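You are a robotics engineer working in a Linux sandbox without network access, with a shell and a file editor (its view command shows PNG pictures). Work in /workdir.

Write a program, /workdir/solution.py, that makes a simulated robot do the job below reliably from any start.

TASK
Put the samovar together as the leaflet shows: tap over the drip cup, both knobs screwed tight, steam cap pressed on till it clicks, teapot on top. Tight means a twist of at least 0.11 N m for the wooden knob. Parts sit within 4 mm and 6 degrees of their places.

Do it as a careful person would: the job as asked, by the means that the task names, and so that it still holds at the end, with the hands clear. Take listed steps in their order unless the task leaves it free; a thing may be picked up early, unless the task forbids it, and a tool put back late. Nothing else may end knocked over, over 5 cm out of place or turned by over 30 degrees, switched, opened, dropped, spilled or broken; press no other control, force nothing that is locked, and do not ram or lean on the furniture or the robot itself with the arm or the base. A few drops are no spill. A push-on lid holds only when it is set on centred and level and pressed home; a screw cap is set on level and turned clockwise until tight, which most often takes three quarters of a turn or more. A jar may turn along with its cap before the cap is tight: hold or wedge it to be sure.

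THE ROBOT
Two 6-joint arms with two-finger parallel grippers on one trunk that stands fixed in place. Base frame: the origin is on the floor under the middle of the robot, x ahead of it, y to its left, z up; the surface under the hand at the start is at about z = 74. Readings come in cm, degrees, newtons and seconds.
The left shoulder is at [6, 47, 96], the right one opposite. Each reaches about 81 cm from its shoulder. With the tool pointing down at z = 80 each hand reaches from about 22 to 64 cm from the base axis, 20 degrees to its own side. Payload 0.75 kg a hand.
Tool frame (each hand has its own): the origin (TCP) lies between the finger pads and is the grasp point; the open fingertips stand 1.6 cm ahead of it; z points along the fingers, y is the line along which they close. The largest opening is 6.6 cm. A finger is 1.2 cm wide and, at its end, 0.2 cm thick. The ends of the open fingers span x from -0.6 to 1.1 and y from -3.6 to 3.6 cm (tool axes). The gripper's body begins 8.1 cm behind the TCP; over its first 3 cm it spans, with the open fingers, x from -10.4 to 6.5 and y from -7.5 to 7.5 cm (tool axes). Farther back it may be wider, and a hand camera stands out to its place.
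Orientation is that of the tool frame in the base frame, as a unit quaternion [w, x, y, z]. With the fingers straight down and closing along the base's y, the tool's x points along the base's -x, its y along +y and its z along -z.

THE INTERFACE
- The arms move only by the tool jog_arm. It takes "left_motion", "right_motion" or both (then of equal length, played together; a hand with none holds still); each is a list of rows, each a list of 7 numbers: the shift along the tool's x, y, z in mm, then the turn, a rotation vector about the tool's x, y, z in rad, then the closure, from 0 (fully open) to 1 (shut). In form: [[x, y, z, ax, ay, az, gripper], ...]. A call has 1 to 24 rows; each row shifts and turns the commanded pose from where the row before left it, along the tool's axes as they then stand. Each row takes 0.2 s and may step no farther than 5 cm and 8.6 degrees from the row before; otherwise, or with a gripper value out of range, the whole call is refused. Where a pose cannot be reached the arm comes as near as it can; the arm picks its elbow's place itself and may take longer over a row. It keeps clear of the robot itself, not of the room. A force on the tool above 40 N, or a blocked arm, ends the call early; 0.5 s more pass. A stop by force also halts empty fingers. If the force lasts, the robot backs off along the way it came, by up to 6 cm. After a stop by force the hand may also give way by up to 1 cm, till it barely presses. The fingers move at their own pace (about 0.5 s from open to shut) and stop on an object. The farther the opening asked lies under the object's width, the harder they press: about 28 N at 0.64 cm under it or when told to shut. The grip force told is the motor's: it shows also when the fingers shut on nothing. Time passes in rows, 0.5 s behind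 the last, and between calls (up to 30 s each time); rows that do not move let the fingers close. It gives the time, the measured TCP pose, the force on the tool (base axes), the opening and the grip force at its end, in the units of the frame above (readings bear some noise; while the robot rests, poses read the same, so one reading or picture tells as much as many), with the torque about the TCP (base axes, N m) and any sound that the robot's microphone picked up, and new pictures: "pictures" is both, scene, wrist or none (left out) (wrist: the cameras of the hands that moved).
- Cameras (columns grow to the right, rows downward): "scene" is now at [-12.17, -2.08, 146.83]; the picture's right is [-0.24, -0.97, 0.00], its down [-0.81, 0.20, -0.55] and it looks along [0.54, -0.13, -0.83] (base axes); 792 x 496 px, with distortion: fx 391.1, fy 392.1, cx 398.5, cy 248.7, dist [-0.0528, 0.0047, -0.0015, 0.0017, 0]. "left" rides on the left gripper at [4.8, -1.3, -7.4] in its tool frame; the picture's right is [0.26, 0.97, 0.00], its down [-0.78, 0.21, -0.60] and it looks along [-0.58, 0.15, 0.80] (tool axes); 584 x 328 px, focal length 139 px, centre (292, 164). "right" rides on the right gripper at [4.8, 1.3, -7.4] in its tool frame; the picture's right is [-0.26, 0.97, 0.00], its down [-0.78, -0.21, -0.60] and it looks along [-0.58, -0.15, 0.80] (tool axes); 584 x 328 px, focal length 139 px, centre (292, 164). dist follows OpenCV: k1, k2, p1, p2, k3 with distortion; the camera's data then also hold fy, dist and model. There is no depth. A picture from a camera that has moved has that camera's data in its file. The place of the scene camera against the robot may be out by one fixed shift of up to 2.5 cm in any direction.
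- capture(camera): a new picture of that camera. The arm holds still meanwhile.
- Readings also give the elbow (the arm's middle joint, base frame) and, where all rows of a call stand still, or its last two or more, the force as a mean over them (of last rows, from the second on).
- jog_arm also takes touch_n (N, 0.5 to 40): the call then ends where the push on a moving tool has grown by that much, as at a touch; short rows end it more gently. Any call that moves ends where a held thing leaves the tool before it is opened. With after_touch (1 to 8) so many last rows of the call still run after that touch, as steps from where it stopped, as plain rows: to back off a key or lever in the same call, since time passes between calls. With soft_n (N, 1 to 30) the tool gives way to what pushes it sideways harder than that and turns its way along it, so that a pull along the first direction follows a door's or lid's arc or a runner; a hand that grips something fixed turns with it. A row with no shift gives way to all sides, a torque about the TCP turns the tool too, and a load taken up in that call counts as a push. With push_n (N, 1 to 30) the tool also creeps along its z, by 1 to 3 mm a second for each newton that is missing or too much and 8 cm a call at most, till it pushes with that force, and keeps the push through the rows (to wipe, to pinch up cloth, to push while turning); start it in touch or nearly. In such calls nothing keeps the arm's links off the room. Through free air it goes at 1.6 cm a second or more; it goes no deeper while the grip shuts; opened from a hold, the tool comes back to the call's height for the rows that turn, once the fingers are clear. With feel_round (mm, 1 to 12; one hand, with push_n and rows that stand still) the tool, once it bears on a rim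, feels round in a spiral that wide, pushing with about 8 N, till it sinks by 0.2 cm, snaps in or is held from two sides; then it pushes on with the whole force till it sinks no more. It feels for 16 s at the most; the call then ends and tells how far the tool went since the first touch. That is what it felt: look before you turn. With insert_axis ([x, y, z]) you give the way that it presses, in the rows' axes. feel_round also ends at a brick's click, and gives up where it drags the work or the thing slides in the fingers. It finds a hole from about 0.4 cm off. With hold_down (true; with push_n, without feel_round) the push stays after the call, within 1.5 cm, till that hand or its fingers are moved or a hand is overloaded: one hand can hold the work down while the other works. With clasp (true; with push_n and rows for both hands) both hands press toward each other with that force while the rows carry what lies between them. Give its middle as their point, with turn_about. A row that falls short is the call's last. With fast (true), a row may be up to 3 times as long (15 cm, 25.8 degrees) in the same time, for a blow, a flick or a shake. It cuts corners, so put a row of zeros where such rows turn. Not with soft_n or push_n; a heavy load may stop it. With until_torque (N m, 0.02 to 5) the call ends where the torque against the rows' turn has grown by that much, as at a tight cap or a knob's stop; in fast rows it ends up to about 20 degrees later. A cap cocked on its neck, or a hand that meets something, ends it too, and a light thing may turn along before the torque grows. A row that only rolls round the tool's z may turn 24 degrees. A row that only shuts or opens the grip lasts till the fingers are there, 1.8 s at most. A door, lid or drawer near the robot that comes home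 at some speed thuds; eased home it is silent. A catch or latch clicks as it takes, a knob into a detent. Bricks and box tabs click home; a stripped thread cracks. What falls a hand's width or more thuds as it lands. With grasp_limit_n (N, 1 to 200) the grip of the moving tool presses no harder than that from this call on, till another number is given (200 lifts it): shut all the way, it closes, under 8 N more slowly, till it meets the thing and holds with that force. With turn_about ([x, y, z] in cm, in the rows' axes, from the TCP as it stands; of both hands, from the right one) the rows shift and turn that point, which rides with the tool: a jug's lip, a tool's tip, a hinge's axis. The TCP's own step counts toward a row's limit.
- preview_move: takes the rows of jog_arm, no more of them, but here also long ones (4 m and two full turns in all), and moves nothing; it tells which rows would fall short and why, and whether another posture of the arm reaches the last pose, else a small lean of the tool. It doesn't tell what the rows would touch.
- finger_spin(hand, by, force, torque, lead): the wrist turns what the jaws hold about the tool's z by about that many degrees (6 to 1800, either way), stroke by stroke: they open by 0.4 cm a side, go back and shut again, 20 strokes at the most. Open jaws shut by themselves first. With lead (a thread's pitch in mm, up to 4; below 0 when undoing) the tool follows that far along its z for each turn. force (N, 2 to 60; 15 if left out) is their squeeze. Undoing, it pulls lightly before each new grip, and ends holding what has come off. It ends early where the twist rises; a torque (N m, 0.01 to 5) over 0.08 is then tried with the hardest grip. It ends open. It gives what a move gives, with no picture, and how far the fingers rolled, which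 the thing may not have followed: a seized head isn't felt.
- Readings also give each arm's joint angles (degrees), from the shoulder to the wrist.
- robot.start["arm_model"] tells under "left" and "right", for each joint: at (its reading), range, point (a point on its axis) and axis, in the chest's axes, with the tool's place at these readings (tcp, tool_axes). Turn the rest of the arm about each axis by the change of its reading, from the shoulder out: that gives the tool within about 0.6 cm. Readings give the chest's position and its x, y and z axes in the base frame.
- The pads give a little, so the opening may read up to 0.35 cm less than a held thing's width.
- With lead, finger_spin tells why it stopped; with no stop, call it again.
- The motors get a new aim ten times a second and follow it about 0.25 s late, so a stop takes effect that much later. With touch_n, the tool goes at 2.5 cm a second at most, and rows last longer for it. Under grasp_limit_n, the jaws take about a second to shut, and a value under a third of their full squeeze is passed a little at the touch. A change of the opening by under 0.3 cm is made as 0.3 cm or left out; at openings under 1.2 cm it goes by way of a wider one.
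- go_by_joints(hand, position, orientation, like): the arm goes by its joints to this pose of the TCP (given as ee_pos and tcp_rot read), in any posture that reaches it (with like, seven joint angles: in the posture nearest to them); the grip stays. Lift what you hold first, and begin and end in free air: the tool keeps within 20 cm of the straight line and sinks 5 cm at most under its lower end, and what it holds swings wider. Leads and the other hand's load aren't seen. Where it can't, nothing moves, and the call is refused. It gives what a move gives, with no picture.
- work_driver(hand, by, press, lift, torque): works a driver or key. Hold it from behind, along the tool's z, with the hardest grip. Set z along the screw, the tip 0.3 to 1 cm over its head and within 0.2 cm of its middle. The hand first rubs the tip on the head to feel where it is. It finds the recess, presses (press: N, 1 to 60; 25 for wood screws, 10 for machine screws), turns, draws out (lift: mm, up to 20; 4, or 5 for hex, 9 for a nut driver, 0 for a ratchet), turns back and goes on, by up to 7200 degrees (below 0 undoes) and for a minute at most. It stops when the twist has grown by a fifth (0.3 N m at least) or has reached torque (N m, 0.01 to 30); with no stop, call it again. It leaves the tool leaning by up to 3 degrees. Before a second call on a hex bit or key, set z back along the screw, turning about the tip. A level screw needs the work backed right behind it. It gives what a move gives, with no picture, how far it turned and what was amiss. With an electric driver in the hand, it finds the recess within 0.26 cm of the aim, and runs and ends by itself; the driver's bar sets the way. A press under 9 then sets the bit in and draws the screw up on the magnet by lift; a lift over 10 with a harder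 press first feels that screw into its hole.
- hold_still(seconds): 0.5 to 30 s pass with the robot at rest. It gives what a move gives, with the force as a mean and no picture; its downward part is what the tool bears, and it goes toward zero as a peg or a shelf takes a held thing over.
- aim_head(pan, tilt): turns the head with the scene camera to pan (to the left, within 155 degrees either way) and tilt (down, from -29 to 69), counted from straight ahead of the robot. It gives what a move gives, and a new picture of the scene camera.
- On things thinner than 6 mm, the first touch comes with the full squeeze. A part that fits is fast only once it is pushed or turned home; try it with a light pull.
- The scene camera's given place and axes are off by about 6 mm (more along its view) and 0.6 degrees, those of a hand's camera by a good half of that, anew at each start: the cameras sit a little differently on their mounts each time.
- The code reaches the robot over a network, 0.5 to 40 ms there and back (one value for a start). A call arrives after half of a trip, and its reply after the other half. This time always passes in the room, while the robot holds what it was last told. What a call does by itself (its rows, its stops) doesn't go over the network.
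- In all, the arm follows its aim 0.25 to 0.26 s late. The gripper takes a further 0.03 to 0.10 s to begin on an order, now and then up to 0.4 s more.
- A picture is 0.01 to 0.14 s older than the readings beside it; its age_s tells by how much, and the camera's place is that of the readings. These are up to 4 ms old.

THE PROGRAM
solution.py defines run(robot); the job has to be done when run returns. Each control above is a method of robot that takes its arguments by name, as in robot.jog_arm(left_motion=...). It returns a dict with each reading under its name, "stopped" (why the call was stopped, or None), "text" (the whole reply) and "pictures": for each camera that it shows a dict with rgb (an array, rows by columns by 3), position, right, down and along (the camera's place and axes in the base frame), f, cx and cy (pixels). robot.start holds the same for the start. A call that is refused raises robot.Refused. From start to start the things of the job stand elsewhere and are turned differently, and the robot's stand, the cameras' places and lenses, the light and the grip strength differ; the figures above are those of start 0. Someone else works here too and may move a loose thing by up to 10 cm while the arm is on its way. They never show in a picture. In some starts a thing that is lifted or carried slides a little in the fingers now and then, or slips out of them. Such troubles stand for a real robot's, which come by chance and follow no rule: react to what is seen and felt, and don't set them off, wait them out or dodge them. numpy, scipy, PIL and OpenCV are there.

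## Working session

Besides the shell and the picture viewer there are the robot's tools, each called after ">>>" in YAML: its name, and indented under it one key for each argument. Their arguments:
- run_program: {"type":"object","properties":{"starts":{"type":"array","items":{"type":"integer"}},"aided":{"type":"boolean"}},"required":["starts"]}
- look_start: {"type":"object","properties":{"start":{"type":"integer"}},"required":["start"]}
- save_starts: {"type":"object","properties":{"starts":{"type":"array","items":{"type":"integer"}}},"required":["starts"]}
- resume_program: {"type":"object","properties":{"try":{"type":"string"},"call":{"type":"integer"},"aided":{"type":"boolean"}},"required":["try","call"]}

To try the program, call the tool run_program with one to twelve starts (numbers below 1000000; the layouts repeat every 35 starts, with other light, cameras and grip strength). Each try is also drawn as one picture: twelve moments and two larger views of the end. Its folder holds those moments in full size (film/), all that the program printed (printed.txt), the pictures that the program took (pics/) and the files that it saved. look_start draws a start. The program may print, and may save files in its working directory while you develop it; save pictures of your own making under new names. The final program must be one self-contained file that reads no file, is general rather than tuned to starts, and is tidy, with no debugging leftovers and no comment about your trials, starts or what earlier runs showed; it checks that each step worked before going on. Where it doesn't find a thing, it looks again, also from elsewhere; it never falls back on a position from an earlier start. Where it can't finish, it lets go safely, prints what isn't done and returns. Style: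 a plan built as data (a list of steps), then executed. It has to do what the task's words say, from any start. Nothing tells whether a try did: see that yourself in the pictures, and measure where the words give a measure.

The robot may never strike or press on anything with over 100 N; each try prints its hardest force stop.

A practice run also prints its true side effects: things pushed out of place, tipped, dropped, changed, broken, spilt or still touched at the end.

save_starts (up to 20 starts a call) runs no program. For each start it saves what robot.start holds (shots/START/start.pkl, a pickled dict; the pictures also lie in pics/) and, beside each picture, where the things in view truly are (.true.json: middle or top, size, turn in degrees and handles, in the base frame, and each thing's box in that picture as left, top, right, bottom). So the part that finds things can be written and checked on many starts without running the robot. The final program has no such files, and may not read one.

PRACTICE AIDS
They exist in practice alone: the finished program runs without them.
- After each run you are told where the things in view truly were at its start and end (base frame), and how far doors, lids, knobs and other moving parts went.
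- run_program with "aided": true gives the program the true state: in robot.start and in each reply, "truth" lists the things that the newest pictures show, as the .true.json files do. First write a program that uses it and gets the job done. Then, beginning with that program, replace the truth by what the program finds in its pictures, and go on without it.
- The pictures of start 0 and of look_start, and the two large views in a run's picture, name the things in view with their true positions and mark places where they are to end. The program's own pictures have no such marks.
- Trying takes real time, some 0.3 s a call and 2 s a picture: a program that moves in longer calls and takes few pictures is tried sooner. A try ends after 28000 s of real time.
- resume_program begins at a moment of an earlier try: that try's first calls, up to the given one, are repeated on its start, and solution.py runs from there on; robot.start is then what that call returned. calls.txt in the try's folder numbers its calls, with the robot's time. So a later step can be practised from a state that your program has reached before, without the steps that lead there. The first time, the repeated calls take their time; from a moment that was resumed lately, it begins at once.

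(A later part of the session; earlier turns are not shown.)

```bash
cd /workdir/dev; R=$(ls -d ../runs/065_start331* ); ls $R | head -20; grep -n -i "steam cap" $R/say.txt | head -60
```

```text
calls.txt
ck0.pkl
ck1033.pkl
ck1099.pkl
ck1156.pkl
ck172.pkl
ck208.pkl
ck241.pkl
ck276.pkl
ck317.pkl
ck362.pkl
ck509.pkl
ck670.pkl
ck719.pkl
ck737.pkl
ck794.pkl
ck852.pkl
ck915.pkl
ck974.pkl
film
51:[4]    find steam cap
53:[4]     spot steam cap   ok  d89 sh0.65 n51/51 sur0.0 [ 0.02  0.   -0.04] [-0. -0. -0.] true-fit [ 1.46 -2.1  -0.01] yaw -104 tilt 0
92:[20]     spot steam cap   ok  d20 sh0.83 n26/26 sur0.0 [ 0.02  0.01 -0.02] [-0.  -0.1 -0. ] true-fit [ 0.2  -0.66 -0.03] yaw -104 tilt 0
97:[22]     spot steam cap   ok  d17 sh0.76 n24/23 sur0.1 [0.01 0.01 0.01] [ 0.  -0.2  0. ] true-fit [ 0.21 -0.65 -0.06] yaw -104 tilt 0
104:[29]     spot steam cap   ok  d17 sh0.81 n29/27 sur0.3 [0.03 0.04 0.02] [ 0.  -0.3  0. ] true-fit [ 0.21 -0.68 -0.07] yaw -104 tilt 0
137:[45]     spot steam cap   ok  d24 sh0.92 n29/29 sur0.2 [-0.03 -0.03 -0.03] [-0.1 -0.  -0. ] true-fit [ 0.26 -0.61 -0.02] yaw -104 tilt 0
289:[172]     spot steam cap   ok  d28 sh0.68 n57/57 sur0.0 [ 0.01 -0.01 -0.02] [-0.1 -0.  -0. ] true-fit [-0.08 -0.35 -0.03] yaw -104 tilt 0
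299:[178]     spot steam cap   ok  d18 sh0.89 n50/50 sur0.2 [-0.02 -0.01 -0.05] [-0.1 -0.   0. ] true-fit [-0.06 -0.36  0.  ] yaw -104 tilt 0
306:[180]     spot steam cap   ok  d16 sh0.88 n27/26 sur0.1 [-0.02  0.01 -0.02] [ 0. -0.  0.] true-fit [-0.05 -0.37 -0.03] yaw -104 tilt 0
315:[187]     spot steam cap   ok  d16 sh0.89 n37/34 sur0.2 [-0.    0.03 -0.04] [ 0. -0. -0.] true-fit [-0.06 -0.4  -0.  ] yaw -104 tilt 0
919:[670] STEP steam cap t 1013.9
920:[670] LEG steam cap right cost 4.1 True [ 38. -11.  74.] -> [32.  5. 93.] yaw -90 lean 0 tilt 48
924:[674]     spot steam cap   ok  d13 sh0.81 n56/56 sur0.1 [-0.   -0.04  0.  ] [-0.2 -0.1  0. ] true-fit [-0.05 -0.21 -0.04] yaw -104 tilt 0
927:[676]     spot steam cap   ok  d11 sh0.92 n57/57 sur0.2 [ 0.03 -0.04  0.03] [-0.2 -0.1 -0. ] true-fit [-0.08 -0.21 -0.07] yaw -104 tilt 0
929:[677]   pick steam cap right miss [ 0.07  0.09 -0.1   0.   -0.    0.  ] [  30.56   47.73   90.87   56.56   60.1  -131.17] TRUE z [74.0, 76.1] c [38.3, -11.0, 75.0] tilt 0 yaw -104.0 belief-err [0.05 0.25 0.04]
932:[682]     spot steam cap   ok  d10 sh0.78 n31/31 sur0.3 [-0.07  0.11 -0.02] [-0.9 -0.1 -0. ] true-fit [ 0.05 -0.34  0.09] yaw -103 tilt 0
939:[685]     spot steam cap   ok  d10 sh0.58 n31/32 sur0.5 [ 0.05  0.05 -0.07] [-0.4  1.5  0. ] true-fit [-0.09 -0.28  0.07] yaw -104 tilt 1
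946:[687]     spot steam cap   ok  d10 sh0.50 n31/31 sur0.3 [ 0.04  0.03 -0.03] [-0.4  0.9 -0. ] true-fit [-0.12 -0.17  0.1 ] yaw -104 tilt 2
964:[699]     spot steam cap   ok  d12 sh0.47 n57/57 sur0.3 [ 0.12 -0.03  0.03] [-0.2  0.2 -0. ] true-fit [-0.2  -0.19  0.12] yaw -104 tilt 0
981:[717] TROUBLE the steam cap does not click
982:[719] STEP steam cap t 1085.4
983:[719] LEG steam cap left cost 3.1 True [32.  5. 93.] -> [32.  5. 93.] yaw 75 lean 0 tilt 0
990:[724]     spot steam cap   BAD d16 sh0.08 n49/49 sur0.0 [ 0.02  0.   -0.  ] [ 0.  0. -0.] true-fit [ -3.65  -1.59 -16.5 ] yaw 117 tilt 90
993:[724]     spot steam cap   BAD d15 sh0.34 n49/49 sur3.9 [-1.01  1.72  0.38] [-2.8  3.4 -0. ] true-fit [ -2.61  -3.31 -16.88] yaw 117 tilt 90
999:[726]     spot steam cap   BAD d13 sh0.07 n49/49 sur0.0 [-0.03 -0.01 -0.  ] [ 0. -0.  0.] true-fit [ -3.57  -1.58 -16.5 ] yaw 117 tilt 90
1003:[726]     spot steam cap   BAD d13 sh0.37 n45/49 sur3.9 [-1.03  1.67  0.23] [-4.9  4.1  0. ] true-fit [ -2.57  -3.27 -16.74] yaw 117 tilt 90
1007:[730]   pick steam cap left miss [ 0.01  0.01  0.02  0.   -0.   -0.  ] [-57.8   27.99  71.34  -1.1   81.33 -71.99] TRUE z [75.2, 77.5] c [28.9, 4.3, 76.3] tilt 90 yaw 26.0 belief-err [ 3.6  1.6 16.5]
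1009:[732] TROUBLE the fingers missed the steam cap
1023:[737] STEP steam cap t 1118.8
1037:[738]    find steam cap
1047:[741]    find steam cap
1059:[744]    find steam cap
1072:[748]    find steam cap
1082:[751]    find steam cap
1094:[755]    find steam cap
1099:[759]    find steam cap
1110:[763]    find steam cap
1124:[766]    find steam cap
1132:[770]    find steam cap
1144:[774]    find steam cap
1159:[778]    find steam cap
1173:[781]    find steam cap
1178:[781] LEG steam cap left cost 3.1 True [31.  5. 93.] -> [31.  5. 93.] yaw -105 lean 0 tilt 0
1185:[786]     spot steam cap   BAD d16 sh0.24 n44/49 sur0.1 [ 0.06 -0.36  0.  ] [-0.1 -0.2  0. ] true-fit [ -3.55  -1.19 -16.54] yaw 117 tilt 90
1188:[786]     spot steam cap   BAD d16 sh0.25 n44/49 sur0.3 [ 0.04 -0.41  0.12] [-3.  -3.6  0. ] true-fit [ -3.54  -1.15 -16.65] yaw 117 tilt 90
1193:[788]     spot steam cap   BAD d13 sh0.25 n44/49 sur1.1 [ 0.77 -0.75  0.  ] [ 0.1  0.3 -0. ] true-fit [ -4.26  -0.81 -16.53] yaw 117 tilt 90
1197:[788]     spot steam cap   BAD d14 sh0.31 n58/49 sur3.5 [-1.75 -1.36  0.16] [  2.8 -11.2   0.2] true-fit [ -1.74  -0.19 -16.69] yaw 116 tilt 90
1199:[790]   pick steam cap left miss [-0.02 -0.05  0.09 -0.01  0.    0.  ] [-58.34  27.9   71.43  -0.56  81.61 107.5 ] TRUE z [75.2, 77.5] c [28.9, 4.3, 76.3] tilt 90 yaw 26.0 belief-err [ 3.5   1.56 16.53]
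1201:[792] TROUBLE the fingers missed the steam cap
1202:[794] STEP steam cap t 1278.8
1216:[797]    find steam cap
1226:[800]    find steam cap
1238:[803]    find steam cap
1251:[807]    find steam cap
1261:[810]    find steam cap
1273:[814]    find steam cap
1278:[818]    find steam cap
1289:[822]    find steam cap
1303:[825]    find steam cap
1311:[829]    find steam cap
```

```bash
cd /workdir/dev; cat src/90_hands.py
```

```text
# ---------------------------------------------------------------- handling

ON_TABLE, HELD_BY = spread(50, .03, .2, 500), spread(.2, 50, 500, 500)
RELEASE_HEIGHTS = {'drop': .75, 'rest': .25, 'centre': .25, 'stand': -.15}  # cm over the seat
STROKE = 170.  # degrees that the wrist rolls either way
FREE_TURN, MOST_TURN = 1950, 2900  # degrees
RISING, TIGHT = .04, .155  # N m beyond the wrist's friction
LEAN_PER_TWIST = 1.8  # cm for a N m
SCREW_PUSH = .25  # cm by which the hand aims under the knob while it turns it
HARDEST_PRESS = 32.  # N
LEAN_PER_PUSH = .025  # cm for a N
UNPRESSED = .3  # cm that a cap stands over its seat before it snaps on
FREE_TO_SPIN = {'tap key'}  # what may turn unseen in its seat while other parts are handled
SHUT = .12  # cm of opening under which the fingers are empty


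class Worker(Planner):
    """Picks parts up, carries them and sets them down, looking before each touch."""

    def __init__(self, robot):
        super().__init__(robot)
        self.held, self.shaken = None, set()

    def forget(self, name):
        """Give up what is believed of a part, so that it is searched for anew; one that bears others stays under them."""
        if not self.belief.riders(name):
            if self.belief.parents[name] in PARTS:
                self.last_seats[name] = self.belief.offsets[name]
            self.belief.hang(name, None)
            self.known = [other for other in self.known if other != name]

    def rest_on_seat(self, name):
        """Take it as known that a part is down on its seat, however it is turned."""
        step = STEPS[name]
        seat = raised(self.seat(name), THREAD * (step.finish == 'screw'))
        seat = seat @ turn(Z, turn_from(seat, self.belief.pose(name)))
        self.belief.pin(name, step.onto, seat, spread(50 if step.finish == 'centre' else .15, .05, 1, 500))

    def lose(self, name):
        """A part has left the fingers: it lies in its seat if it was just over that, else who knows where."""
        step = STEPS[name]
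        offset = (self.belief.pose(name) - self.seat(name))[:3, 3] if step.onto in self.done else np.full(3, np.inf)
        self.belief.hang(name, step.onto if norm(offset[:2]) < 3 else None)
        if self.belief.parents[name]:
            self.belief.loosen(name, spread(.4 + norm(offset[:2]) / 2, 3, 5, 3))
            self.rest_on_seat(name)
        if norm(offset[:2]) > 1.5 or offset[2] > step.depth + 1:
            self.forget(name)

    def confirm(self, hand, name):
        """Look whether a part that has left the fingers lies where it is believed; in doubt, with the head too.

        One that was toppled may have turned on the way, so it is searched for anew.
        """
        if self.toppled[name]:
            self.forget(name)
            self.survey()
        elif self.look(hand, name) is False and not self.belief.riders(name):
            say('UNCONFIRMED', name)  #dev
            if not self.overlook(name):
                self.forget(name)
                raise Trouble(f'the {name} is not where it was left')

    def check(self, hand, name):
        """Look, and insist that a part on the table is about where it was believed."""
        before = self.belief.pose(name)
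        if not self.look(hand, name) and not self.belief.parents[name]:
            self.forget(name)
            raise Trouble(f'the {name} does not show where it was')
        self.need_all()
        moved = between(before, self.belief.pose(name))
        if norm(moved[:2]) > 2 or norm(moved[3:]) > .2:
            raise Trouble(f'the {name} has moved')

    def inspect(self, name):
        """Look down on a cap from three sides, since in one picture its ways of lying on the table are much alike."""
        part, middle, merits = PARTS[name], shift(Z * CAP.height / 2), 0
        above = shift((self.belief.pose(name) @ middle)[:2, 3], TABLE + 5)
        costs = holding_costs(name, above[None], self.things())[0]
        for rows in np.split(np.arange(len(costs)), 3):
            row = rows[costs[rows].min(1).argmin()]
            hand, grips, tool = holds(name)[costs[row].argmin()]
            if np.isinf(costs[row].min()):
                continue
            self.arms[hand].set_fingers(grips.opening)
            self.go(hand, self.belief.readings_for(hand, above @ turn(Z, part.turns[row]) @ tool))
            picture = self.picture(hand)
            if not self.find(picture, name, above[:2, 3], 8):
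                raise Trouble(f'the {name} does not show where it was')
            poses = [shift(((self.belief.pose(name) - rest) @ middle)[:2, 3], 0) @ rest for rest in part.rests + part.falls]
            poses = [swung(CAP, pose, yaw) for pose in poses for yaw in (ONE_WAY if on_end(pose) else ANY_TURN)]
            merits += np.array([refine(picture, FALLEN_CAP, pose, pose, spread(.5, .6, 1, 4))[2] for pose in poses])
            best = poses[merits.argmax()]
            self.enter(name, best, spread(.5, .03, .2, .1 if on_end(best) else 8))
            self.spot(picture, name, FALLEN_CAP, needed=FAINT)
            say('  inspected', *[(round(lean(poses[k])), round(heading(poses[k][:3, 2])), merits[k].round(2)) for k in np.argsort(-merits)[:5]], true_gap(self, name))  #dev

    def grasp(self, name, leg):
        arm, grips, belief = self.arms[leg.hand], leg.grips, self.belief

        def tool(height=0.):
            return raised(belief.pose(name) @ leg.grip, height)

        self.need_all()
        self.failed.append(tool())
        arm.set_fingers(grips.opening)
        self.go(leg.hand, belief.readings_for(leg.hand, tool(grips.rise + 1)))
        self.check(leg.hand, name)
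        if clearance(*arm_balls(leg.hand, solve(leg.hand, tool()), hand_balls(grips.opening)), self.things([name]), False) < -.5:
            raise Trouble(f'something is in the way to the {name}')
        arm.glide(tool(grips.rise - 2))
        self.check(leg.hand, name)
        arm.settle(tool(grips.rise - 2), PAD, across=.13, up=.3)
        arm.glide(tool(.1))
        arm.settle(tool(), PAD, across=.15, tries=6)
        say('  pick', name, leg.hand, 'miss', between(arm.tool, tool()), arm.joints, true_gap(self, name))  #dev
        self.handled.add(name)
        if norm(between(arm.tool, tool())[:3]) > .8:
            raise Trouble(f'the hand does not get at the {name}')
        arm.bear(0)
        width = arm.set_fingers(0)
        say('  width', width)  #dev
        if not max(grips.width - .6, SHUT) < width < grips.width + 1:
            self.forget(name)
            raise Trouble(f'the fingers missed the {name}')
        self.failed.pop()
        self.last_seats.pop(name, None)
        self.shaken = FREE_TO_SPIN - {name}
        belief.hang(name, leg.hand)
        belief.loosen(name, spread(.15, .1, 1.5, 1.5))

    def drag(self, name, leg):
        """Turn a part on its seat, or slide it on the table, bearing some of its weight."""
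        arm, belief, under = self.arms[leg.hand], self.belief, self.belief.parents[name]
        place = inv(belief.pose(under)) @ leg.goal
        self.grasp(name, leg)
        leg = leg._replace(goal=belief.pose(under) @ place)
        arm.bear(min(leg.grips.load, 2 if under else HEAVY))
        for share in (0, .8, .5):
            behind = (arm.aim - arm.aims_for(arm.joints)) * [1, 0, 0, 1, 0, 1] * share
            step = between(belief.pose(name), leg.goal)
            count = int(max(norm(step[:2]), 15 * abs(step[5])) / .6) + 2
            poses = slid(belief.pose(name), leg.goal, np.arange(1, count + 1) / count) @ inv(belief.offsets[name])
            for piece in np.array_split(poses, count // 12 + 1):
                arm.send(arm.aims_for(np.array([belief.readings_for(leg.hand, pose) for pose in piece])) + behind)
                say('  drag', between(leg.goal, belief.pose(name)) * [1, 1, 1, 57, 57, 57], self.reply[leg.hand + '_width'], self.reply[leg.hand + '_contact_force'])  #dev
        belief.loosen(name, spread(.1, .1, 1, 2) if under else spread(.4, .2, 1, 6))
        if under == 'urn':
            belief.loosen(under, spread(.05, .02, .2, 6))
        self.let_go(name, leg, under)
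        if under:
            self.rest_on_seat(name)
        self.look(leg.hand, name)
        say('  dragged', between(leg.goal, belief.pose(name)) * [1, 1, 1, 57, 57, 57], true_gap(self, name))  #dev

    def lift(self, name, leg):
        arm, belief = self.arms[leg.hand], self.belief
        lifted = raised(arm.tool, 3)
        belief.loads[leg.hand] = leg.grips.load
        arm.bear(leg.grips.load)
        for _ in range(3):
            if arm.tool[2, 3] < lifted[2, 3] - .7:
                arm.glide(lifted)
        self.held = name, leg
        midway = [leg.grip @ shift(PAD)] + [np.eye(4)] * (leg.grips is KEY_BY_FACES)
        for place in midway:
            point = (belief.pose(name) @ place)[:3, 3]
            belief.gauge(name, leg.hand, point, arm.tool[:3, 1], (arm.tool[:3, 3] - point) @ arm.tool[:3, 1], .04)
        if PARTS[name].turns != ANY_TURN:
            squared = belief.turn_doubt(name, leg.hand) < (20 if PARTS[name].shape is KEY else 4.5)
            belief.loosen(name, spin(belief.pose(name), 20 if squared else 8))
            if squared:
                belief.align(name, leg.hand, arm.tool @ inv(leg.grip), .8)
        self.watch(leg.hand, name, 0)
        say('  in hand', between(inv(leg.grip), belief.offsets[name]) * [1, 1, 1, 57, 57, 57], true_gap(self, name))  #dev

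    def fasten(self, name):
        """Take it as known that a part is fixed on its seat."""
        self.held = None
        self.belief.enter(name, shift(STEPS[name].seat), spread(.02, .04, .2, .1), STEPS[name].onto)

    def screw(self, name, leg, free_turn):
        """Turn a knob on its stud: by whole strokes for free_turn degrees, then little by little till it is tight.

        Each new grip is centred on the stud. The twist would turn the lid along, so the hand leans the other way as it grows.
        """
        arm, lid = self.arms[leg.hand], self.belief.pose(STEPS[name].onto)
        self.fasten(name)
        self.belief.loosen(STEPS[name].onto, spread(.1, .02, .2, 20))
        self.belief.loosen('urn', spread(.05, .02, .2, 4))
        arm.bear(0)
        toward = inv(jacobian(chain(leg.hand, arm.joints)))[:5, :3]
        against = unit(np.cross(Z, arm.tool[:3, 3] - lid[:3, 3]))
        stud = np.r_[arm.tool[:2, 3], min(arm.tool[2, 3], (self.seat(name) @ leg.grip)[2, 3] + THREAD - .2)]
        easy, turned, twists, twist = arm.aim[:5], 0, [], 0
        while twist < TIGHT:
            if turned > MOST_TURN:
                self.belief.hang(name, leg.hand)
                self.held = name, leg
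                raise Trouble(f'the {name} does not get tight')
            if arm.aim[5] > STROKE - (60 if twist > RISING else 5):
                arm.send(np.r_[easy, arm.aim[5] - 7 * twist][None])
                place = arm.tool[:3, 3] if twist > RISING else stud - Z * PITCH * turned / 360
                arm.set_fingers(leg.grips.width + 1)
                arm.roll(-STROKE)
                say('  sprang', arm.tool[:3, 3] - place)  #dev
                easy = easy + .7 * toward @ (place - arm.tool[:3, 3])
                arm.settle(shift(place - arm.tool[:3, 3]) @ arm.tool, across=.17, up=.3)
                if arm.set_fingers(0) < leg.grips.width - .6:
                    self.forget(name)
                    raise Trouble(f'the {name} has come off its stud')
            step = min(STROKE - arm.aim[5], 3 if twist > RISING else max(free_turn - turned, 6))
            pushing = easy + toward @ (against * LEAN_PER_TWIST * twist * (twist > RISING) - Z * SCREW_PUSH)
            if step > 6:
                arm.roll(arm.aim[5] + step, pushing, until_torque=2 * TIGHT)
            else:
                arm.roll(arm.aim[5] + step, pushing)
            turned += step
            easy = easy + toward @ against * ((stud - arm.tool[:3, 3]) @ against) * min(step / 60, .4)
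            twists.append(self.reply[leg.hand + '_wrist_torque'][2])
            twist = np.mean(twists[-3:]) - min(np.median(twists), .05)
            if twist > RISING or step > 6: say(f'  TURN {turned:.0f} {twists[-1]} {twist:.3f}', self.reply[leg.hand + '_contact_force'], arm.tool[:3, 3] - self.belief.pose(name)[:3, 3], self.reply[leg.hand + '_width'])  #dev
        self.fastened.append(name)

    def press(self, name, hand):
        """Push a cap down with the tips of the shut fingers, harder and harder, till a snap is heard.

        The push would tip the urn, so the hand leans toward its middle as the push grows.
        """
        arm, snaps = self.arms[hand], self.snaps
        self.look(hand)
        arm.set_fingers(0)
        tip = np.array([.18 - np.clip(3 * arm.tool[2, 0], -.5, .5), 0, 1.6])
        top = self.seat(name)[:3, 3] + Z * (PARTS[name].shape.height + UNPRESSED)
        start = arm.before_dip(shift(top - apply(arm.tool, tip[None])[0]) @ arm.tool, .62)
        arm.glide(start)
        arm.settle(start, tip, .1, .2)
        arm.dip(1.5, resistance=4)
        touching, place, leaning = arm.joints, arm.tool[:3, 3], 0
        inward = unit((self.belief.pose('urn')[:3, 3] - top) * [1, 1, 0])
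        toward = inv(jacobian(chain(hand, touching)))[:, :3] @ inward
        for push in np.arange(8, 1.6 * HARDEST_PRESS, 2):
            if self.snaps == snaps and arm.upthrust < HARDEST_PRESS and apply(arm.tool, tip[None])[0, 2] > top[2] - .8:
                leaning += .5 * (place - arm.tool[:3, 3]) @ inward
                arm.bear(-push, touching + toward * (leaning + LEAN_PER_PUSH * (push - 8)))
                say('  press', arm.upthrust, arm.tool[2, 3], self.reply[hand + '_contact_force'], apply(arm.tool, tip[None])[0] - top)  #dev
        arm.bear(0, touching)
        arm.glide(raised(arm.tool, 3), free=False)
        arm.set_fingers(PARTS[name].grips[0].opening)
        self.belief.loosen('urn', spread(.05, .02, .2, 2))
        if self.snaps == snaps:
            raise Trouble(f'the {name} does not click')

    def let_go(self, name, leg, onto):
        arm, belief = self.arms[leg.hand], self.belief
        self.held = None
        if belief.parents[name] == leg.hand:
            belief.hang(name, onto)
            belief.loosen(name, spread(.2, .15, 2, 1))
        else:
            belief.pin(name, leg.hand, shift((arm.tool @ inv(leg.grip) - belief.pose(name))[:3, 3]) @ belief.pose(name), HELD_BY)
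        if onto is None:
            belief.pin(name, None, leg.goal, ON_TABLE)
        belief.loads[leg.hand] = 0
        arm.bear(0)
        arm.set_fingers(min(self.reply[leg.hand + '_width'] + 1.1, leg.grips.opening))
        say('  opened', between(belief.pose(name) @ leg.grip, arm.tool) * [1, 1, 1, 57, 57, 57])  #dev
        arm.glide(raised(arm.tool, leg.grips.rise), pace=.5, free=False)

    def deliver(self, name, leg):
        """Take the held part to the leg's end, and leave it there."""
        belief, snaps, self.held = self.belief, self.snaps, (name, leg)
        step = STEPS[name] if leg.final else Step(name, None, None, 0., 'stand')
        place, thread = inv(belief.pose(step.onto)) @ leg.goal, THREAD * (step.finish == 'screw')
        approach = Approach(self, leg.hand, name, step.onto, raised(place, thread), step.depth - thread)
        self.go(leg.hand, belief.readings_for(leg.hand, approach.tool(step.depth + 2.5)))
        approach.watch(.1)
        if step.finish == 'screw':
            approach.catch_thread()
            self.screw(name, leg, FREE_TURN)
        elif step.finish == 'press':
            approach.insert()
        else:
            approach.set_down(RELEASE_HEIGHTS[step.finish], step.finish == 'centre')
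        say('  down', between(approach.goal, belief.pose(name)) * [1, 1, 1, 57, 57, 57])  #dev
        felt_home = leg.final and (approach.height < .5 or approach.gives_way) and PARTS[name].shape.radius < SMALL
        self.let_go(name, leg, step.onto)
        if felt_home and name not in self.fastened:
            self.rest_on_seat(name)
        if step.finish == 'press':
            if self.snaps == snaps:
                self.press(name, leg.hand)
            self.fasten(name)
            self.fastened.append(name)
        self.confirm(leg.hand, step.onto if name in self.fastened else name)
        say('  placed', name, between(approach.goal, belief.pose(name)) * [1, 1, 1, 57, 57, 57], true_gap(self, name))  #dev

    def screw_on(self, name, leg):
        """Finish a knob that was left on its stud."""
        self.grasp(name, leg)
        self.screw(name, leg, 0)
        self.let_go(name, leg, STEPS[name].onto)
        self.look(leg.hand, STEPS[name].onto)

    def carry(self, name, leg):
        """Take a part along one leg of its way. A wide one will hide its seat, so that is looked at first."""
        say('LEG', name, leg.hand, f'cost {leg.cost:.1f}', leg.final, self.belief.pose(name)[:3, 3].round(), '->', leg.goal[:3, 3].round(), f'yaw {heading(leg.goal[:3, 0]):.0f} lean {lean(leg.goal):.0f} tilt {180 - lean(leg.goal @ leg.grip):.0f}')  #dev
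        onto = STEPS[name].onto if leg.final else None
        place = inv(self.belief.pose(onto)) @ leg.goal
        if onto and PARTS[name].shape.radius > 6 and not self.belief.parents[name]:
            self.go(leg.hand, self.belief.readings_for(leg.hand, raised(leg.goal @ leg.grip, STEPS[name].depth + 1)))
            self.look(leg.hand)
        if onto and self.foot_astray():
            raise Trouble('the foot has moved')
        self.grasp(name, leg)
        self.lift(name, leg)
        self.deliver(name, leg._replace(goal=self.belief.pose(onto) @ place))

    def recover(self):
        """After trouble: get both hands empty and clear of all things."""
        for hand, arm in self.arms.items():
            name, leg = self.held if self.held and self.held[1].hand == hand else (None, None)
            width, lost = self.reply[hand + '_width'], []
            if name and width < max(leg.grips.width - .6, SHUT):
                name = self.held = None
            if not name:
                lost = [part for part in PARTS if self.belief.parents.get(part) == hand]
                for part in lost:
                    self.lose(part)
                self.belief.loads[hand] = arm.load = 0
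                if width < WIDEST - .3:
                    arm.set_fingers(min(width + 1.5, WIDEST))
            if clearance(*arm_balls(hand, arm.joints, hand_balls(width)), self.things()) < 2 or arm.adrift:
                arm.glide(raised(arm.tool, 6), free=False)
            if name:
                self.deliver(name, self.leg_aside(name, leg))
            for part in set(lost) & set(self.known):
                self.confirm(hand, part)
```

```bash
cd /workdir/dev; cat src/95_job.py src/78_plan.py; sed -n 946,1022p ../runs/065_start331/say.txt | cut -c1-220
```

```text
# ---------------------------------------------------------------- the job

TRIES = 10
ELBOW_ROOM = Shape(20, [], [(0, 0, 13, 0, 20)])
BETWEEN_HANDS = (48, 0)


class Builder(Worker):
    """Carries out the steps of the plan."""

    def unblock(self, name, plan, keep_clear, depth):
        """Move aside a part that leaves plan no room for this one, where it is or where it changes hands. False: there is none."""
        for place in (self.belief.pose(name)[:2, 3], BETWEEN_HANDS):
            room = ELBOW_ROOM, shift(place, TABLE)
            other = self.blocker(name, plan, room) if depth < 2 else None
            if other:
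                self.stage(other, keep_clear + [room], depth + 1)
                return True
        return False

    def stage(self, name, keep_clear, depth=0, insist=True):
        """Move a part till it can be taken straight to its seat when its turn comes; returns that last leg."""
        def plan(without=()):
            return self.next_leg(name, without, keep_clear)

        for _ in range(6):
            if PARTS[name].shape is CAP and name in self.handled and not self.belief.parents[name]:
                self.inspect(name)
            leg = plan()
            if leg.final or np.isinf(leg.cost) and not insist:
                return leg
            if np.isfinite(leg.cost):
                self.carry(name, leg)
            elif not np.allclose(self.lifting_place(name), self.belief.pose(name)):
                self.slide(name, self.lifting_place(name), keep_clear, depth)
            elif not self.unblock(name, plan, keep_clear, depth):
                break
        raise Trouble(f'no way leads the {name} to its seat')

    def stage_all(self, name, path, keep_clear):
        """Clear a part's path, and make sure that it will put no other part out of reach."""
        for other in self.loose():
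            pose = self.belief.pose(other)
            if other not in (name, 'foot'):
                in_the_way = gaps_to(name, path, [(PARTS[other].shape, pose)]).min() < 1.2
                self.stage(other, keep_clear, insist=in_the_way or name != 'foot')

    def slide(self, name, goal, keep_clear=(), depth=0):
        def plan(without=()):
            return self.slide_leg(name, goal, without)

        path = slid(self.belief.pose(name), goal, np.linspace(0, 1, 16))
        keep_clear = list(keep_clear) + [(PARTS[name].shape, pose) for pose in path]
        if depth == 0:
            self.stage_all(name, path, keep_clear)
        for _ in range(4):
            leg = plan()
            if np.isfinite(leg.cost):
                say('SLIDE', name, leg.hand, f'cost {leg.cost:.1f}', leg.final, self.belief.pose(name)[:3, 3], f'yaw {heading(self.belief.pose(name)[:3, 0]):.0f} ->', leg.goal[:3, 3], f'yaw {heading(leg.goal[:3, 0]):.0f} tilt {180 - lean(leg.goal @ leg.grip):.0f}')  #dev
                return self.drag(name, leg)
            if not self.unblock(name, plan, keep_clear, depth):
                break
        raise Trouble(f'no room to take hold of the {name}')

    def set_up(self, name):
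        """Slide the foot till it stands where both hands can build on it."""
        for count in range(7):
            if not self.choose_site(5 + 1.5 * count):
                return self.done.append(name)
            self.slide(name, self.site)
        raise Trouble(f'the {name} does not follow')

    def bring(self, name):
        for rider in self.belief.riders(name):
            self.reopen(rider)
            self.stage(rider, [])
        if name in self.twins and PARTS[name].turns == ONE_WAY:
            self.overlook()
        if name == 'urn':
            self.stage_all(name, self.seat(name)[None], [(URN, self.seat(name))])
        on_its_stud = STEPS[name].finish == 'screw' and self.belief.parents[name] == STEPS[name].onto
        (self.screw_on if on_its_stud else self.carry)(name, self.stage(name, []))

    def seated(self, name, strictness):
        """Whether a part is down on its seat, however it is turned."""
        step = STEPS[name]
        if self.belief.parents[name] != step.onto or step.finish in ('screw', 'press'):
            return name in self.fastened
        unsure = PARTS[name].turns == ONE_WAY and self.belief.turn_doubt(name, step.onto) > 1.3
        say('  yaw doubt', name, self.belief.turn_doubt(name, step.onto))  #dev
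        if step.finish == 'centre' or unsure:
            self.overlook()
        offset = inv(self.seat(name)) @ self.belief.pose(name)
        say('  misfit', name, between(np.eye(4), offset) * [1, 1, 1, 57, 57, 57], true_gap(self, name))  #dev
        if (offset[2, 3] > .45 or lean(offset) > 4.5 or norm(offset[:2, 3]) > 1.2) and not self.belief.riders(name):
            return False
        self.rest_on_seat(name)
        aside = norm((self.belief.pose(name) - self.seat(name))[:2, 3])
        say('  aside', aside)  #dev
        return step.finish != 'centre' or aside < .4 * max(strictness, .75 if self.belief.riders(name) else .6)

    def turned(self, name):
        """A part's turn against the samovar, whose heading lies between those of its foot and its urn."""
        part, urn = (turn_from(self.belief.pose('foot'), self.belief.pose(each)) for each in (name, 'urn'))
        return part - .67 * urn * ('urn' in self.done)

    def askew(self, name):
        """By how many degrees a seated part is turned from how it ought to be."""
        turns = PARTS[name].turns
        return 0 if turns == ANY_TURN else min(wrap(self.turned(name) - np.array(turns)), key=abs)

    def put(self, name):
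        """Bring a part to its seat, and set it right there, to within a share of what the task allows. False: it was so."""
        self.reopen(name)
        for count, strictness in enumerate((.5, .5, .65, .8, 1)):
            if not self.seated(name, strictness):
                self.bring(name)
            elif abs(self.askew(name)) > 6 * strictness or name in self.shaken:
                self.slide(name, self.belief.pose(name) @ turn(Z, -self.askew(name)), depth=2)
            else:
                if PARTS[name].turns == ANY_TURN:
                    self.belief.offsets[name] = self.belief.offsets[name] @ turn(Z, -self.turned(name))
                self.done.append(name)
                return count > 0
        raise Trouble(f'the {name} does not sit well')

    def do(self, step):
        if self.missing():
            self.survey()
        if self.foot_astray():
            self.reopen('foot')
        if 'foot' not in self.done:
            self.set_up('foot')
        if step.onto in self.loose():
            self.put(step.onto)
        if step.onto:
            self.put(step.part)
        for _ in range(4):
            if not any([self.put(name) for name in step.disturbs]):
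                return
        raise Trouble('setting one part right keeps turning another')

    def attempt(self, step):
        """Carry out a step, mending what goes wrong on the way. False: it can't be done."""
        for tries in range(TRIES):
            try:
                if tries:
                    self.recover()
                if tries % 3 == 2:
                    self.overlook()
                checkpoint(self, step)  #dev
                self.do(step)
                return True
            except (Trouble, LinAlgError) as trouble:
                say('TROUBLE', trouble)  #dev
                print(f'{step.part}: {trouble}')
        return False

    def withdraw(self):
        """End with both hands empty and parked; what can't be put aside is lowered till it touches, and let go."""
        for tries in range(TRIES):
            try:
                if self.held and tries > 2:
                    (name, leg), self.held = self.held, None
                    self.arms[leg.hand].dip(self.belief.pose(name)[2, 3] - TABLE)
                self.recover()
                for hand in HANDS:
                    self.park(hand)
                return
            except Trouble as trouble:
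                print(f'withdrawing: {trouble}')


def run(robot):
    builder = Builder(robot)
    for step in PLAN:
        if not builder.attempt(step):
            break
    builder.withdraw()
    undone = builder.loose()
    print('Not done: ' + ', '.join(undone) if undone else 'The samovar is put together.')
# ---------------------------------------------------------------- the plan
# Each step: a part, what it goes onto, its seat there, how deep it sinks from the first touch
# to the seat, how it is left there, and the parts that this may shift, which are checked again afterwards.

Step = namedtuple('Step', 'part onto seat depth finish disturbs', defaults=[()])
BODY = ('urn', 'ring lid')

PLAN = [
    Step('foot', None, (0, 0, 0), 0., 'slide'),
    Step('ash pan', 'foot', (0, 0, 2.2), 4., 'rest'),
    Step('grate', 'foot', (0, 0, 4.4), 1.8, 'rest'),
    Step('urn', 'foot', (0, 0, 5.4), .8, 'rest'),
    Step('tap key', 'urn', (*SOCKET, 4.15), 2.35, 'drop'),
    Step('ring lid', 'urn', (0, 0, 12.4), 5., 'rest', BODY),
    Step('first knob', 'ring lid', (*STUDS[0], 1.), .8, 'screw', BODY),
    Step('second knob', 'ring lid', (*STUDS[1], 1.), .8, 'screw', BODY),
    Step('steam cap', 'ring lid', (*NIPPLE, 1.), .85, 'press', (*BODY, 'tap key')),
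    Step('crown', 'ring lid', (0, 0, 3.4), 2., 'rest'),
    Step('teapot', 'crown', (0, 0, 3.19), 1.3, 'centre'),
    Step('teapot lid', 'teapot', (0, 0, 7.3), .6, 'rest', ('teapot', 'teapot lid')),
]
STEPS = {step.part: step for step in PLAN}
[687]     spot steam cap   ok  d10 sh0.50 n31/31 sur0.3 [ 0.04  0.03 -0.03] [-0.4  0.9 -0. ] true-fit [-0.12 -0.17  0.1 ] yaw -104 tilt 2
[687]     spot first knob  ok  d15 sh0.75 n64/77 sur0.8 [ 0.08 -0.05 -0.03] [0.1 0.1 0. ] true-fit [-0.11 -0.16  0.05] yaw -75 tilt 0
[689]       inch [-0.09 -0.03 -0.13 -0.2   0.02  0.08] want [ 0.    0.    0.    0.51  0.   -0.49] got [-0.    0.02  0.01  0.59 -0.01 -0.39]
[689]   settled [ 0.    0.03  1.36  0.67  0.21 -0.07] TRUE z [94.2, 96.4] c [31.4, 5.1, 95.3] tilt 2 yaw 166.0 belief-err [ 0.15  0.23 -0.12]
[690]       dip 0.2 0.24 F 0.34
[691]       dip 0.4 0.32 F 0.54
[692]       dip 0.6 0.60 F 0.74
[693]       dip 0.8 0.97 F 0.39
[694]       dip 1.0 0.96 F 0.91
[695]       dip 1.2 1.15 F 0.85
[695]   poke [0. 0.] True [ 0.1   0.06  0.2  -0.02  0.35 -0.38] TRUE z [93.0, 95.2] c [31.5, 5.1, 94.1] tilt 2 yaw 166.0 belief-err [ 0.14  0.26 -0.07]
[695]   sunk 0.65
[695]   down [ 0.1   0.06  0.2  -0.02  0.35 -0.38]
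[697]   opened [-0.13 -0.07  0.16  0.79 -1.79 -0.04]
[699]     turn ring lid True 2.0
[699]     spot ring lid    ok  d17 sh0.64 n314/166 sur0.9 [-0.01 -0.01 -0.06] [0.1 0.4 0.5] true-fit [-0.04 -0.18  0.09] yaw -0 tilt 0
[699]     turn urn True -0.0
[699]     spot urn         ok  d26 sh0.55 n73/70 sur0.2 [ 0.03 -0.01 -0.05] [ 0.1  0.1 -0. ] true-fit [-0.08 -0.21  0.07] yaw -0 tilt 0
[699]     spot steam cap   ok  d12 sh0.47 n57/57 sur0.3 [ 0.12 -0.03  0.03] [-0.2  0.2 -0. ] true-fit [-0.2  -0.19  0.12] yaw -104 tilt 0
[699]     spot first knob  ok  d16 sh0.70 n64/77 sur0.4 [ 0.07 -0.02 -0.02] [-0.  -0.   0.1] true-fit [-0.12 -0.19  0.03] yaw -75 tilt 0
[699]     spot second knob ok  d20 sh0.72 n55/55 sur0.2 [ 0.02  0.02 -0.03] [-0.1  0.  -0. ] true-fit [-0.08 -0.21  0.06] yaw -20 tilt 0
[702]       dip 0.2 0.15 F 0.61
[703]       dip 0.4 0.13 F 1.1
[704]       dip 0.6 0.39 F 0.51
[705]       dip 0.8 0.47 F 1.3
[706]       dip 1.0 0.49 F 3.6
[707]       dip 1.2 0.50 F 5.2
[708]   press 4.99 96.71687220634745 [0.9, 1.0, 5.2] [ 0.13  0.1  -0.02]
[709]   press 7.88 96.69572335114258 [0.9, -0.5, 8.9] [ 0.15  0.07 -0.04]
[710]   press 11.86 96.65479546930229 [0.4, 1.3, 11.0] [ 0.1   0.02 -0.08]
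[711]   press 13.21 96.656084821932 [0.0, 3.1, 13.9] [ 0.12  0.03 -0.08]
[712]   press 14.37 96.6457058620758 [0.0, 2.5, 13.8] [ 0.09  0.07 -0.09]
[713]   press 16.89 96.63615727238995 [0.4, 2.4, 16.9] [ 0.09  0.   -0.1 ]
[714] SOUND heard: thud
[714]   press 12.88 94.49775578363028 [0.9, -0.1, 9.5] [ 0.32 -0.76 -2.26]
[717] TROUBLE the steam cap does not click
[719] STEP steam cap t 1085.4
[719] LEG steam cap left cost 3.1 True [32.  5. 93.] -> [32.  5. 93.] yaw 75 lean 0 tilt 0
[724]     turn ring lid True -0.5
[724]     spot ring lid    ok  d19 sh0.62 n274/124 sur1.2 [-0.22  0.12 -0.  ] [-0.1 -0.2 -0.3] true-fit [-0.13 -0.12  0.02] yaw -1 tilt 0
[724]     turn urn True -0.2
[724]     spot urn         ok  d30 sh0.62 n87/88 sur1.4 [ 0.03 -0.05  0.01] [ 0.4  0.6 -0.2] true-fit [-0.05 -0.2   0.01] yaw 0 tilt 0
[724]     spot foot        ok  d35 sh0.70 n35/35 sur1.2 [ 0.12 -0.12 -0.02] [-0.1 -0.2  0.4] true-fit [-0.2  -0.04  0.04] yaw -0 tilt 0
[724]     spot first knob  ok  d18 sh0.56 n47/59 sur0.2 [-0.03  0.02 -0.05] [-0.  -0.  -0.1] true-fit [-0.19 -0.12  0.05] yaw -75 tilt 0
[724]     spot steam cap   BAD d16 sh0.08 n49/49 sur0.0 [ 0.02  0.   -0.  ] [ 0.  0. -0.] true-fit [ -3.65  -1.59 -16.5 ] yaw 117 tilt 90
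[724]     spot second knob ok  d20 sh0.65 n71/66 sur0.4 [-0.    0.05  0.  ] [-0.1 -0.   0. ] true-fit [-0.21 -0.21  0.02] yaw -20 tilt 0
[724]     spot tap key     BAD d25 sh0.28 n64/64 sur0.2 [-0.01 -0.04 -0.02] [ 0.1 -0.1 -0.1] true-fit [ 0.02 -0.39  0.03] yaw 2 tilt 0
[724]     spot steam cap   BAD d15 sh0.34 n49/49 sur3.9 [-1.01  1.72  0.38] [-2.8  3.4 -0. ] true-fit [ -2.61  -3.31 -16.88] yaw 117 tilt 90
[726]     turn ring lid True -0.4
[726]     spot ring lid    ok  d16 sh0.62 n226/97 sur0.5 [-0.08  0.02  0.03] [ 0.1 -0.   0.2] true-fit [-0.18 -0.11 -0.01] yaw -1 tilt 0
[726]     turn urn True 0.2
[726]     spot urn         ok  d27 sh0.68 n81/82 sur1.0 [ 0.05 -0.04  0.01] [0.3 0.4 0.2] true-fit [-0.06 -0.24  0.01] yaw -0 tilt 0
[726]     spot foot        ok  d32 sh0.63 n36/36 sur0.4 [ 0.07 -0.05 -0.01] [-0.  -0.1  0.2] true-fit [-0.14 -0.11  0.03] yaw -0 tilt 0
[726]     spot steam cap   BAD d13 sh0.07 n49/49 sur0.0 [-0.03 -0.01 -0.  ] [ 0. -0.  0.] true-fit [ -3.57  -1.58 -16.5 ] yaw 117 tilt 90
[726]     spot first knob  ok  d15 sh0.64 n30/42 sur0.1 [-0.02  0.   -0.02] [ 0.  -0.1 -0. ] true-fit [-0.17 -0.13  0.02] yaw -75 tilt 0
[726]     spot second knob ok  d18 sh0.66 n68/80 sur0.3 [ 0.03  0.04 -0.02] [-0.1  0.  -0. ] true-fit [-0.21 -0.22  0.03] yaw -20 tilt 0
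[726]     spot tap key     BAD d22 sh0.25 n62/62 sur0.5 [-0.07  0.04  0.04] [-0.   0.  -0.6] true-fit [ 0.09 -0.47 -0.03] yaw 2 tilt 0
[726]     spot steam cap   BAD d13 sh0.37 n45/49 sur3.9 [-1.03  1.67  0.23] [-4.9  4.1  0. ] true-fit [ -2.57  -3.27 -16.74] yaw 117 tilt 90
[727]       inch [-0.16 -0.03 -0.14  0.11  0.19  0.  ] want [-0.18  0.    0.18  0.    0.   -0.16] got [ 0.01  0.01 -0.02  0.    0.05  0.  ]
[728]       inch [-0.16 -0.04 -0.15  0.07  0.17 -0.  ] want [-0.18  0.    0.16  0.    0.   -0.16] got [-0.09  0.01  0.19  0.01  0.01 -0.15]
[730]       inch [ 0.09 -0.14  0.01 -0.32 -0.28 -0.1 ] want [ 0.    0.    0.    0.   -0.44  0.09] got [ 0.    0.01  0.   -0.04 -0.49  0.  ]
[730]   pick steam cap left miss [ 0.01  0.01  0.02  0.   -0.   -0.  ] [-57.8   27.99  71.34  -1.1   81.33 -71.99] TRUE z [75.2, 77.5] c [28.9, 4.3, 76.3] tilt 90 yaw 26.0 belief-err [ 3.6  1.6 16.5]
[732]   width 1.02
[732] TROUBLE the fingers missed the steam cap
[737]     spot foot        ok  d88 sh0.74 n72/72 sur0.4 [-0.02 -0.03 -0.02] [ 0.2  0.  -0.2] true-fit [-0.05 -0.13  0.04] yaw 0 tilt 0
[737]     turn urn True 0.3
[737]     spot urn         ok  d84 sh0.61 n154/154 sur1.1 [ 0.04 -0.06 -0.11] [0.  0.1 0.2] true-fit [-0.04 -0.23  0.13] yaw -0 tilt 0
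[737]     turn ring lid True -0.3
[737]     spot ring lid    ok  d74 sh0.71 n401/253 sur0.9 [-0.07  0.02 -0.07] [ 0.  -0.   0.2] true-fit [-0.06 -0.2   0.09] yaw 0 tilt 0
[737]     turn teapot True 0.1
[737]     spot teapot      ok  d96 sh0.82 n195/195 sur0.2 [-0.04 -0.01  0.01] [0.1 0.1 0. ] true-fit [ 0.01 -0.34 -0.04] yaw 1 tilt 0
[737]     spot key block   ok  d94 sh0.97 n27/27 sur0.0 [ 0. -0.  0.] [-0.1  0.   0.2] true-fit [-0.09 -0.14 -0.01] yaw 180 tilt 0
[737]     spot crown       ok  d107 sh0.85 n99/99 sur0.1 [ 0.01  0.01 -0.02] [-0.1 -0.   0. ] true-fit [-0.03 -0.25 -0.  ] yaw 130 tilt 0
[737]     spot teapot lid  ok  d96 sh0.64 n61/61 sur0.1 [0.01 0.01 0.  ] [0.  0.1 0. ] true-fit [ 0.03 -0.18 -0.15] yaw -139 tilt 0
[737]     spot tap key     ok  d74 sh0.51 n67/67 sur0.6 [ 0.03 -0.04  0.03] [ 0.2  0.3 -0.3] true-fit [ 0.01 -0.36 -0.01] yaw 2 tilt 0
[737]     spot first knob  ok  d72 sh0.74 n61/74 sur0.5 [-0.04  0.02 -0.06] [-0.  -0.1 -0.1] true-fit [-0.02 -0.22  0.09] yaw -74 tilt 0
[737]     spot second knob ok  d74 sh0.80 n61/74 sur0.4 [-0.03  0.02 -0.06] [-0.1 -0.1  0.1] true-fit [-0.1  -0.18  0.08] yaw -19 tilt 0
```

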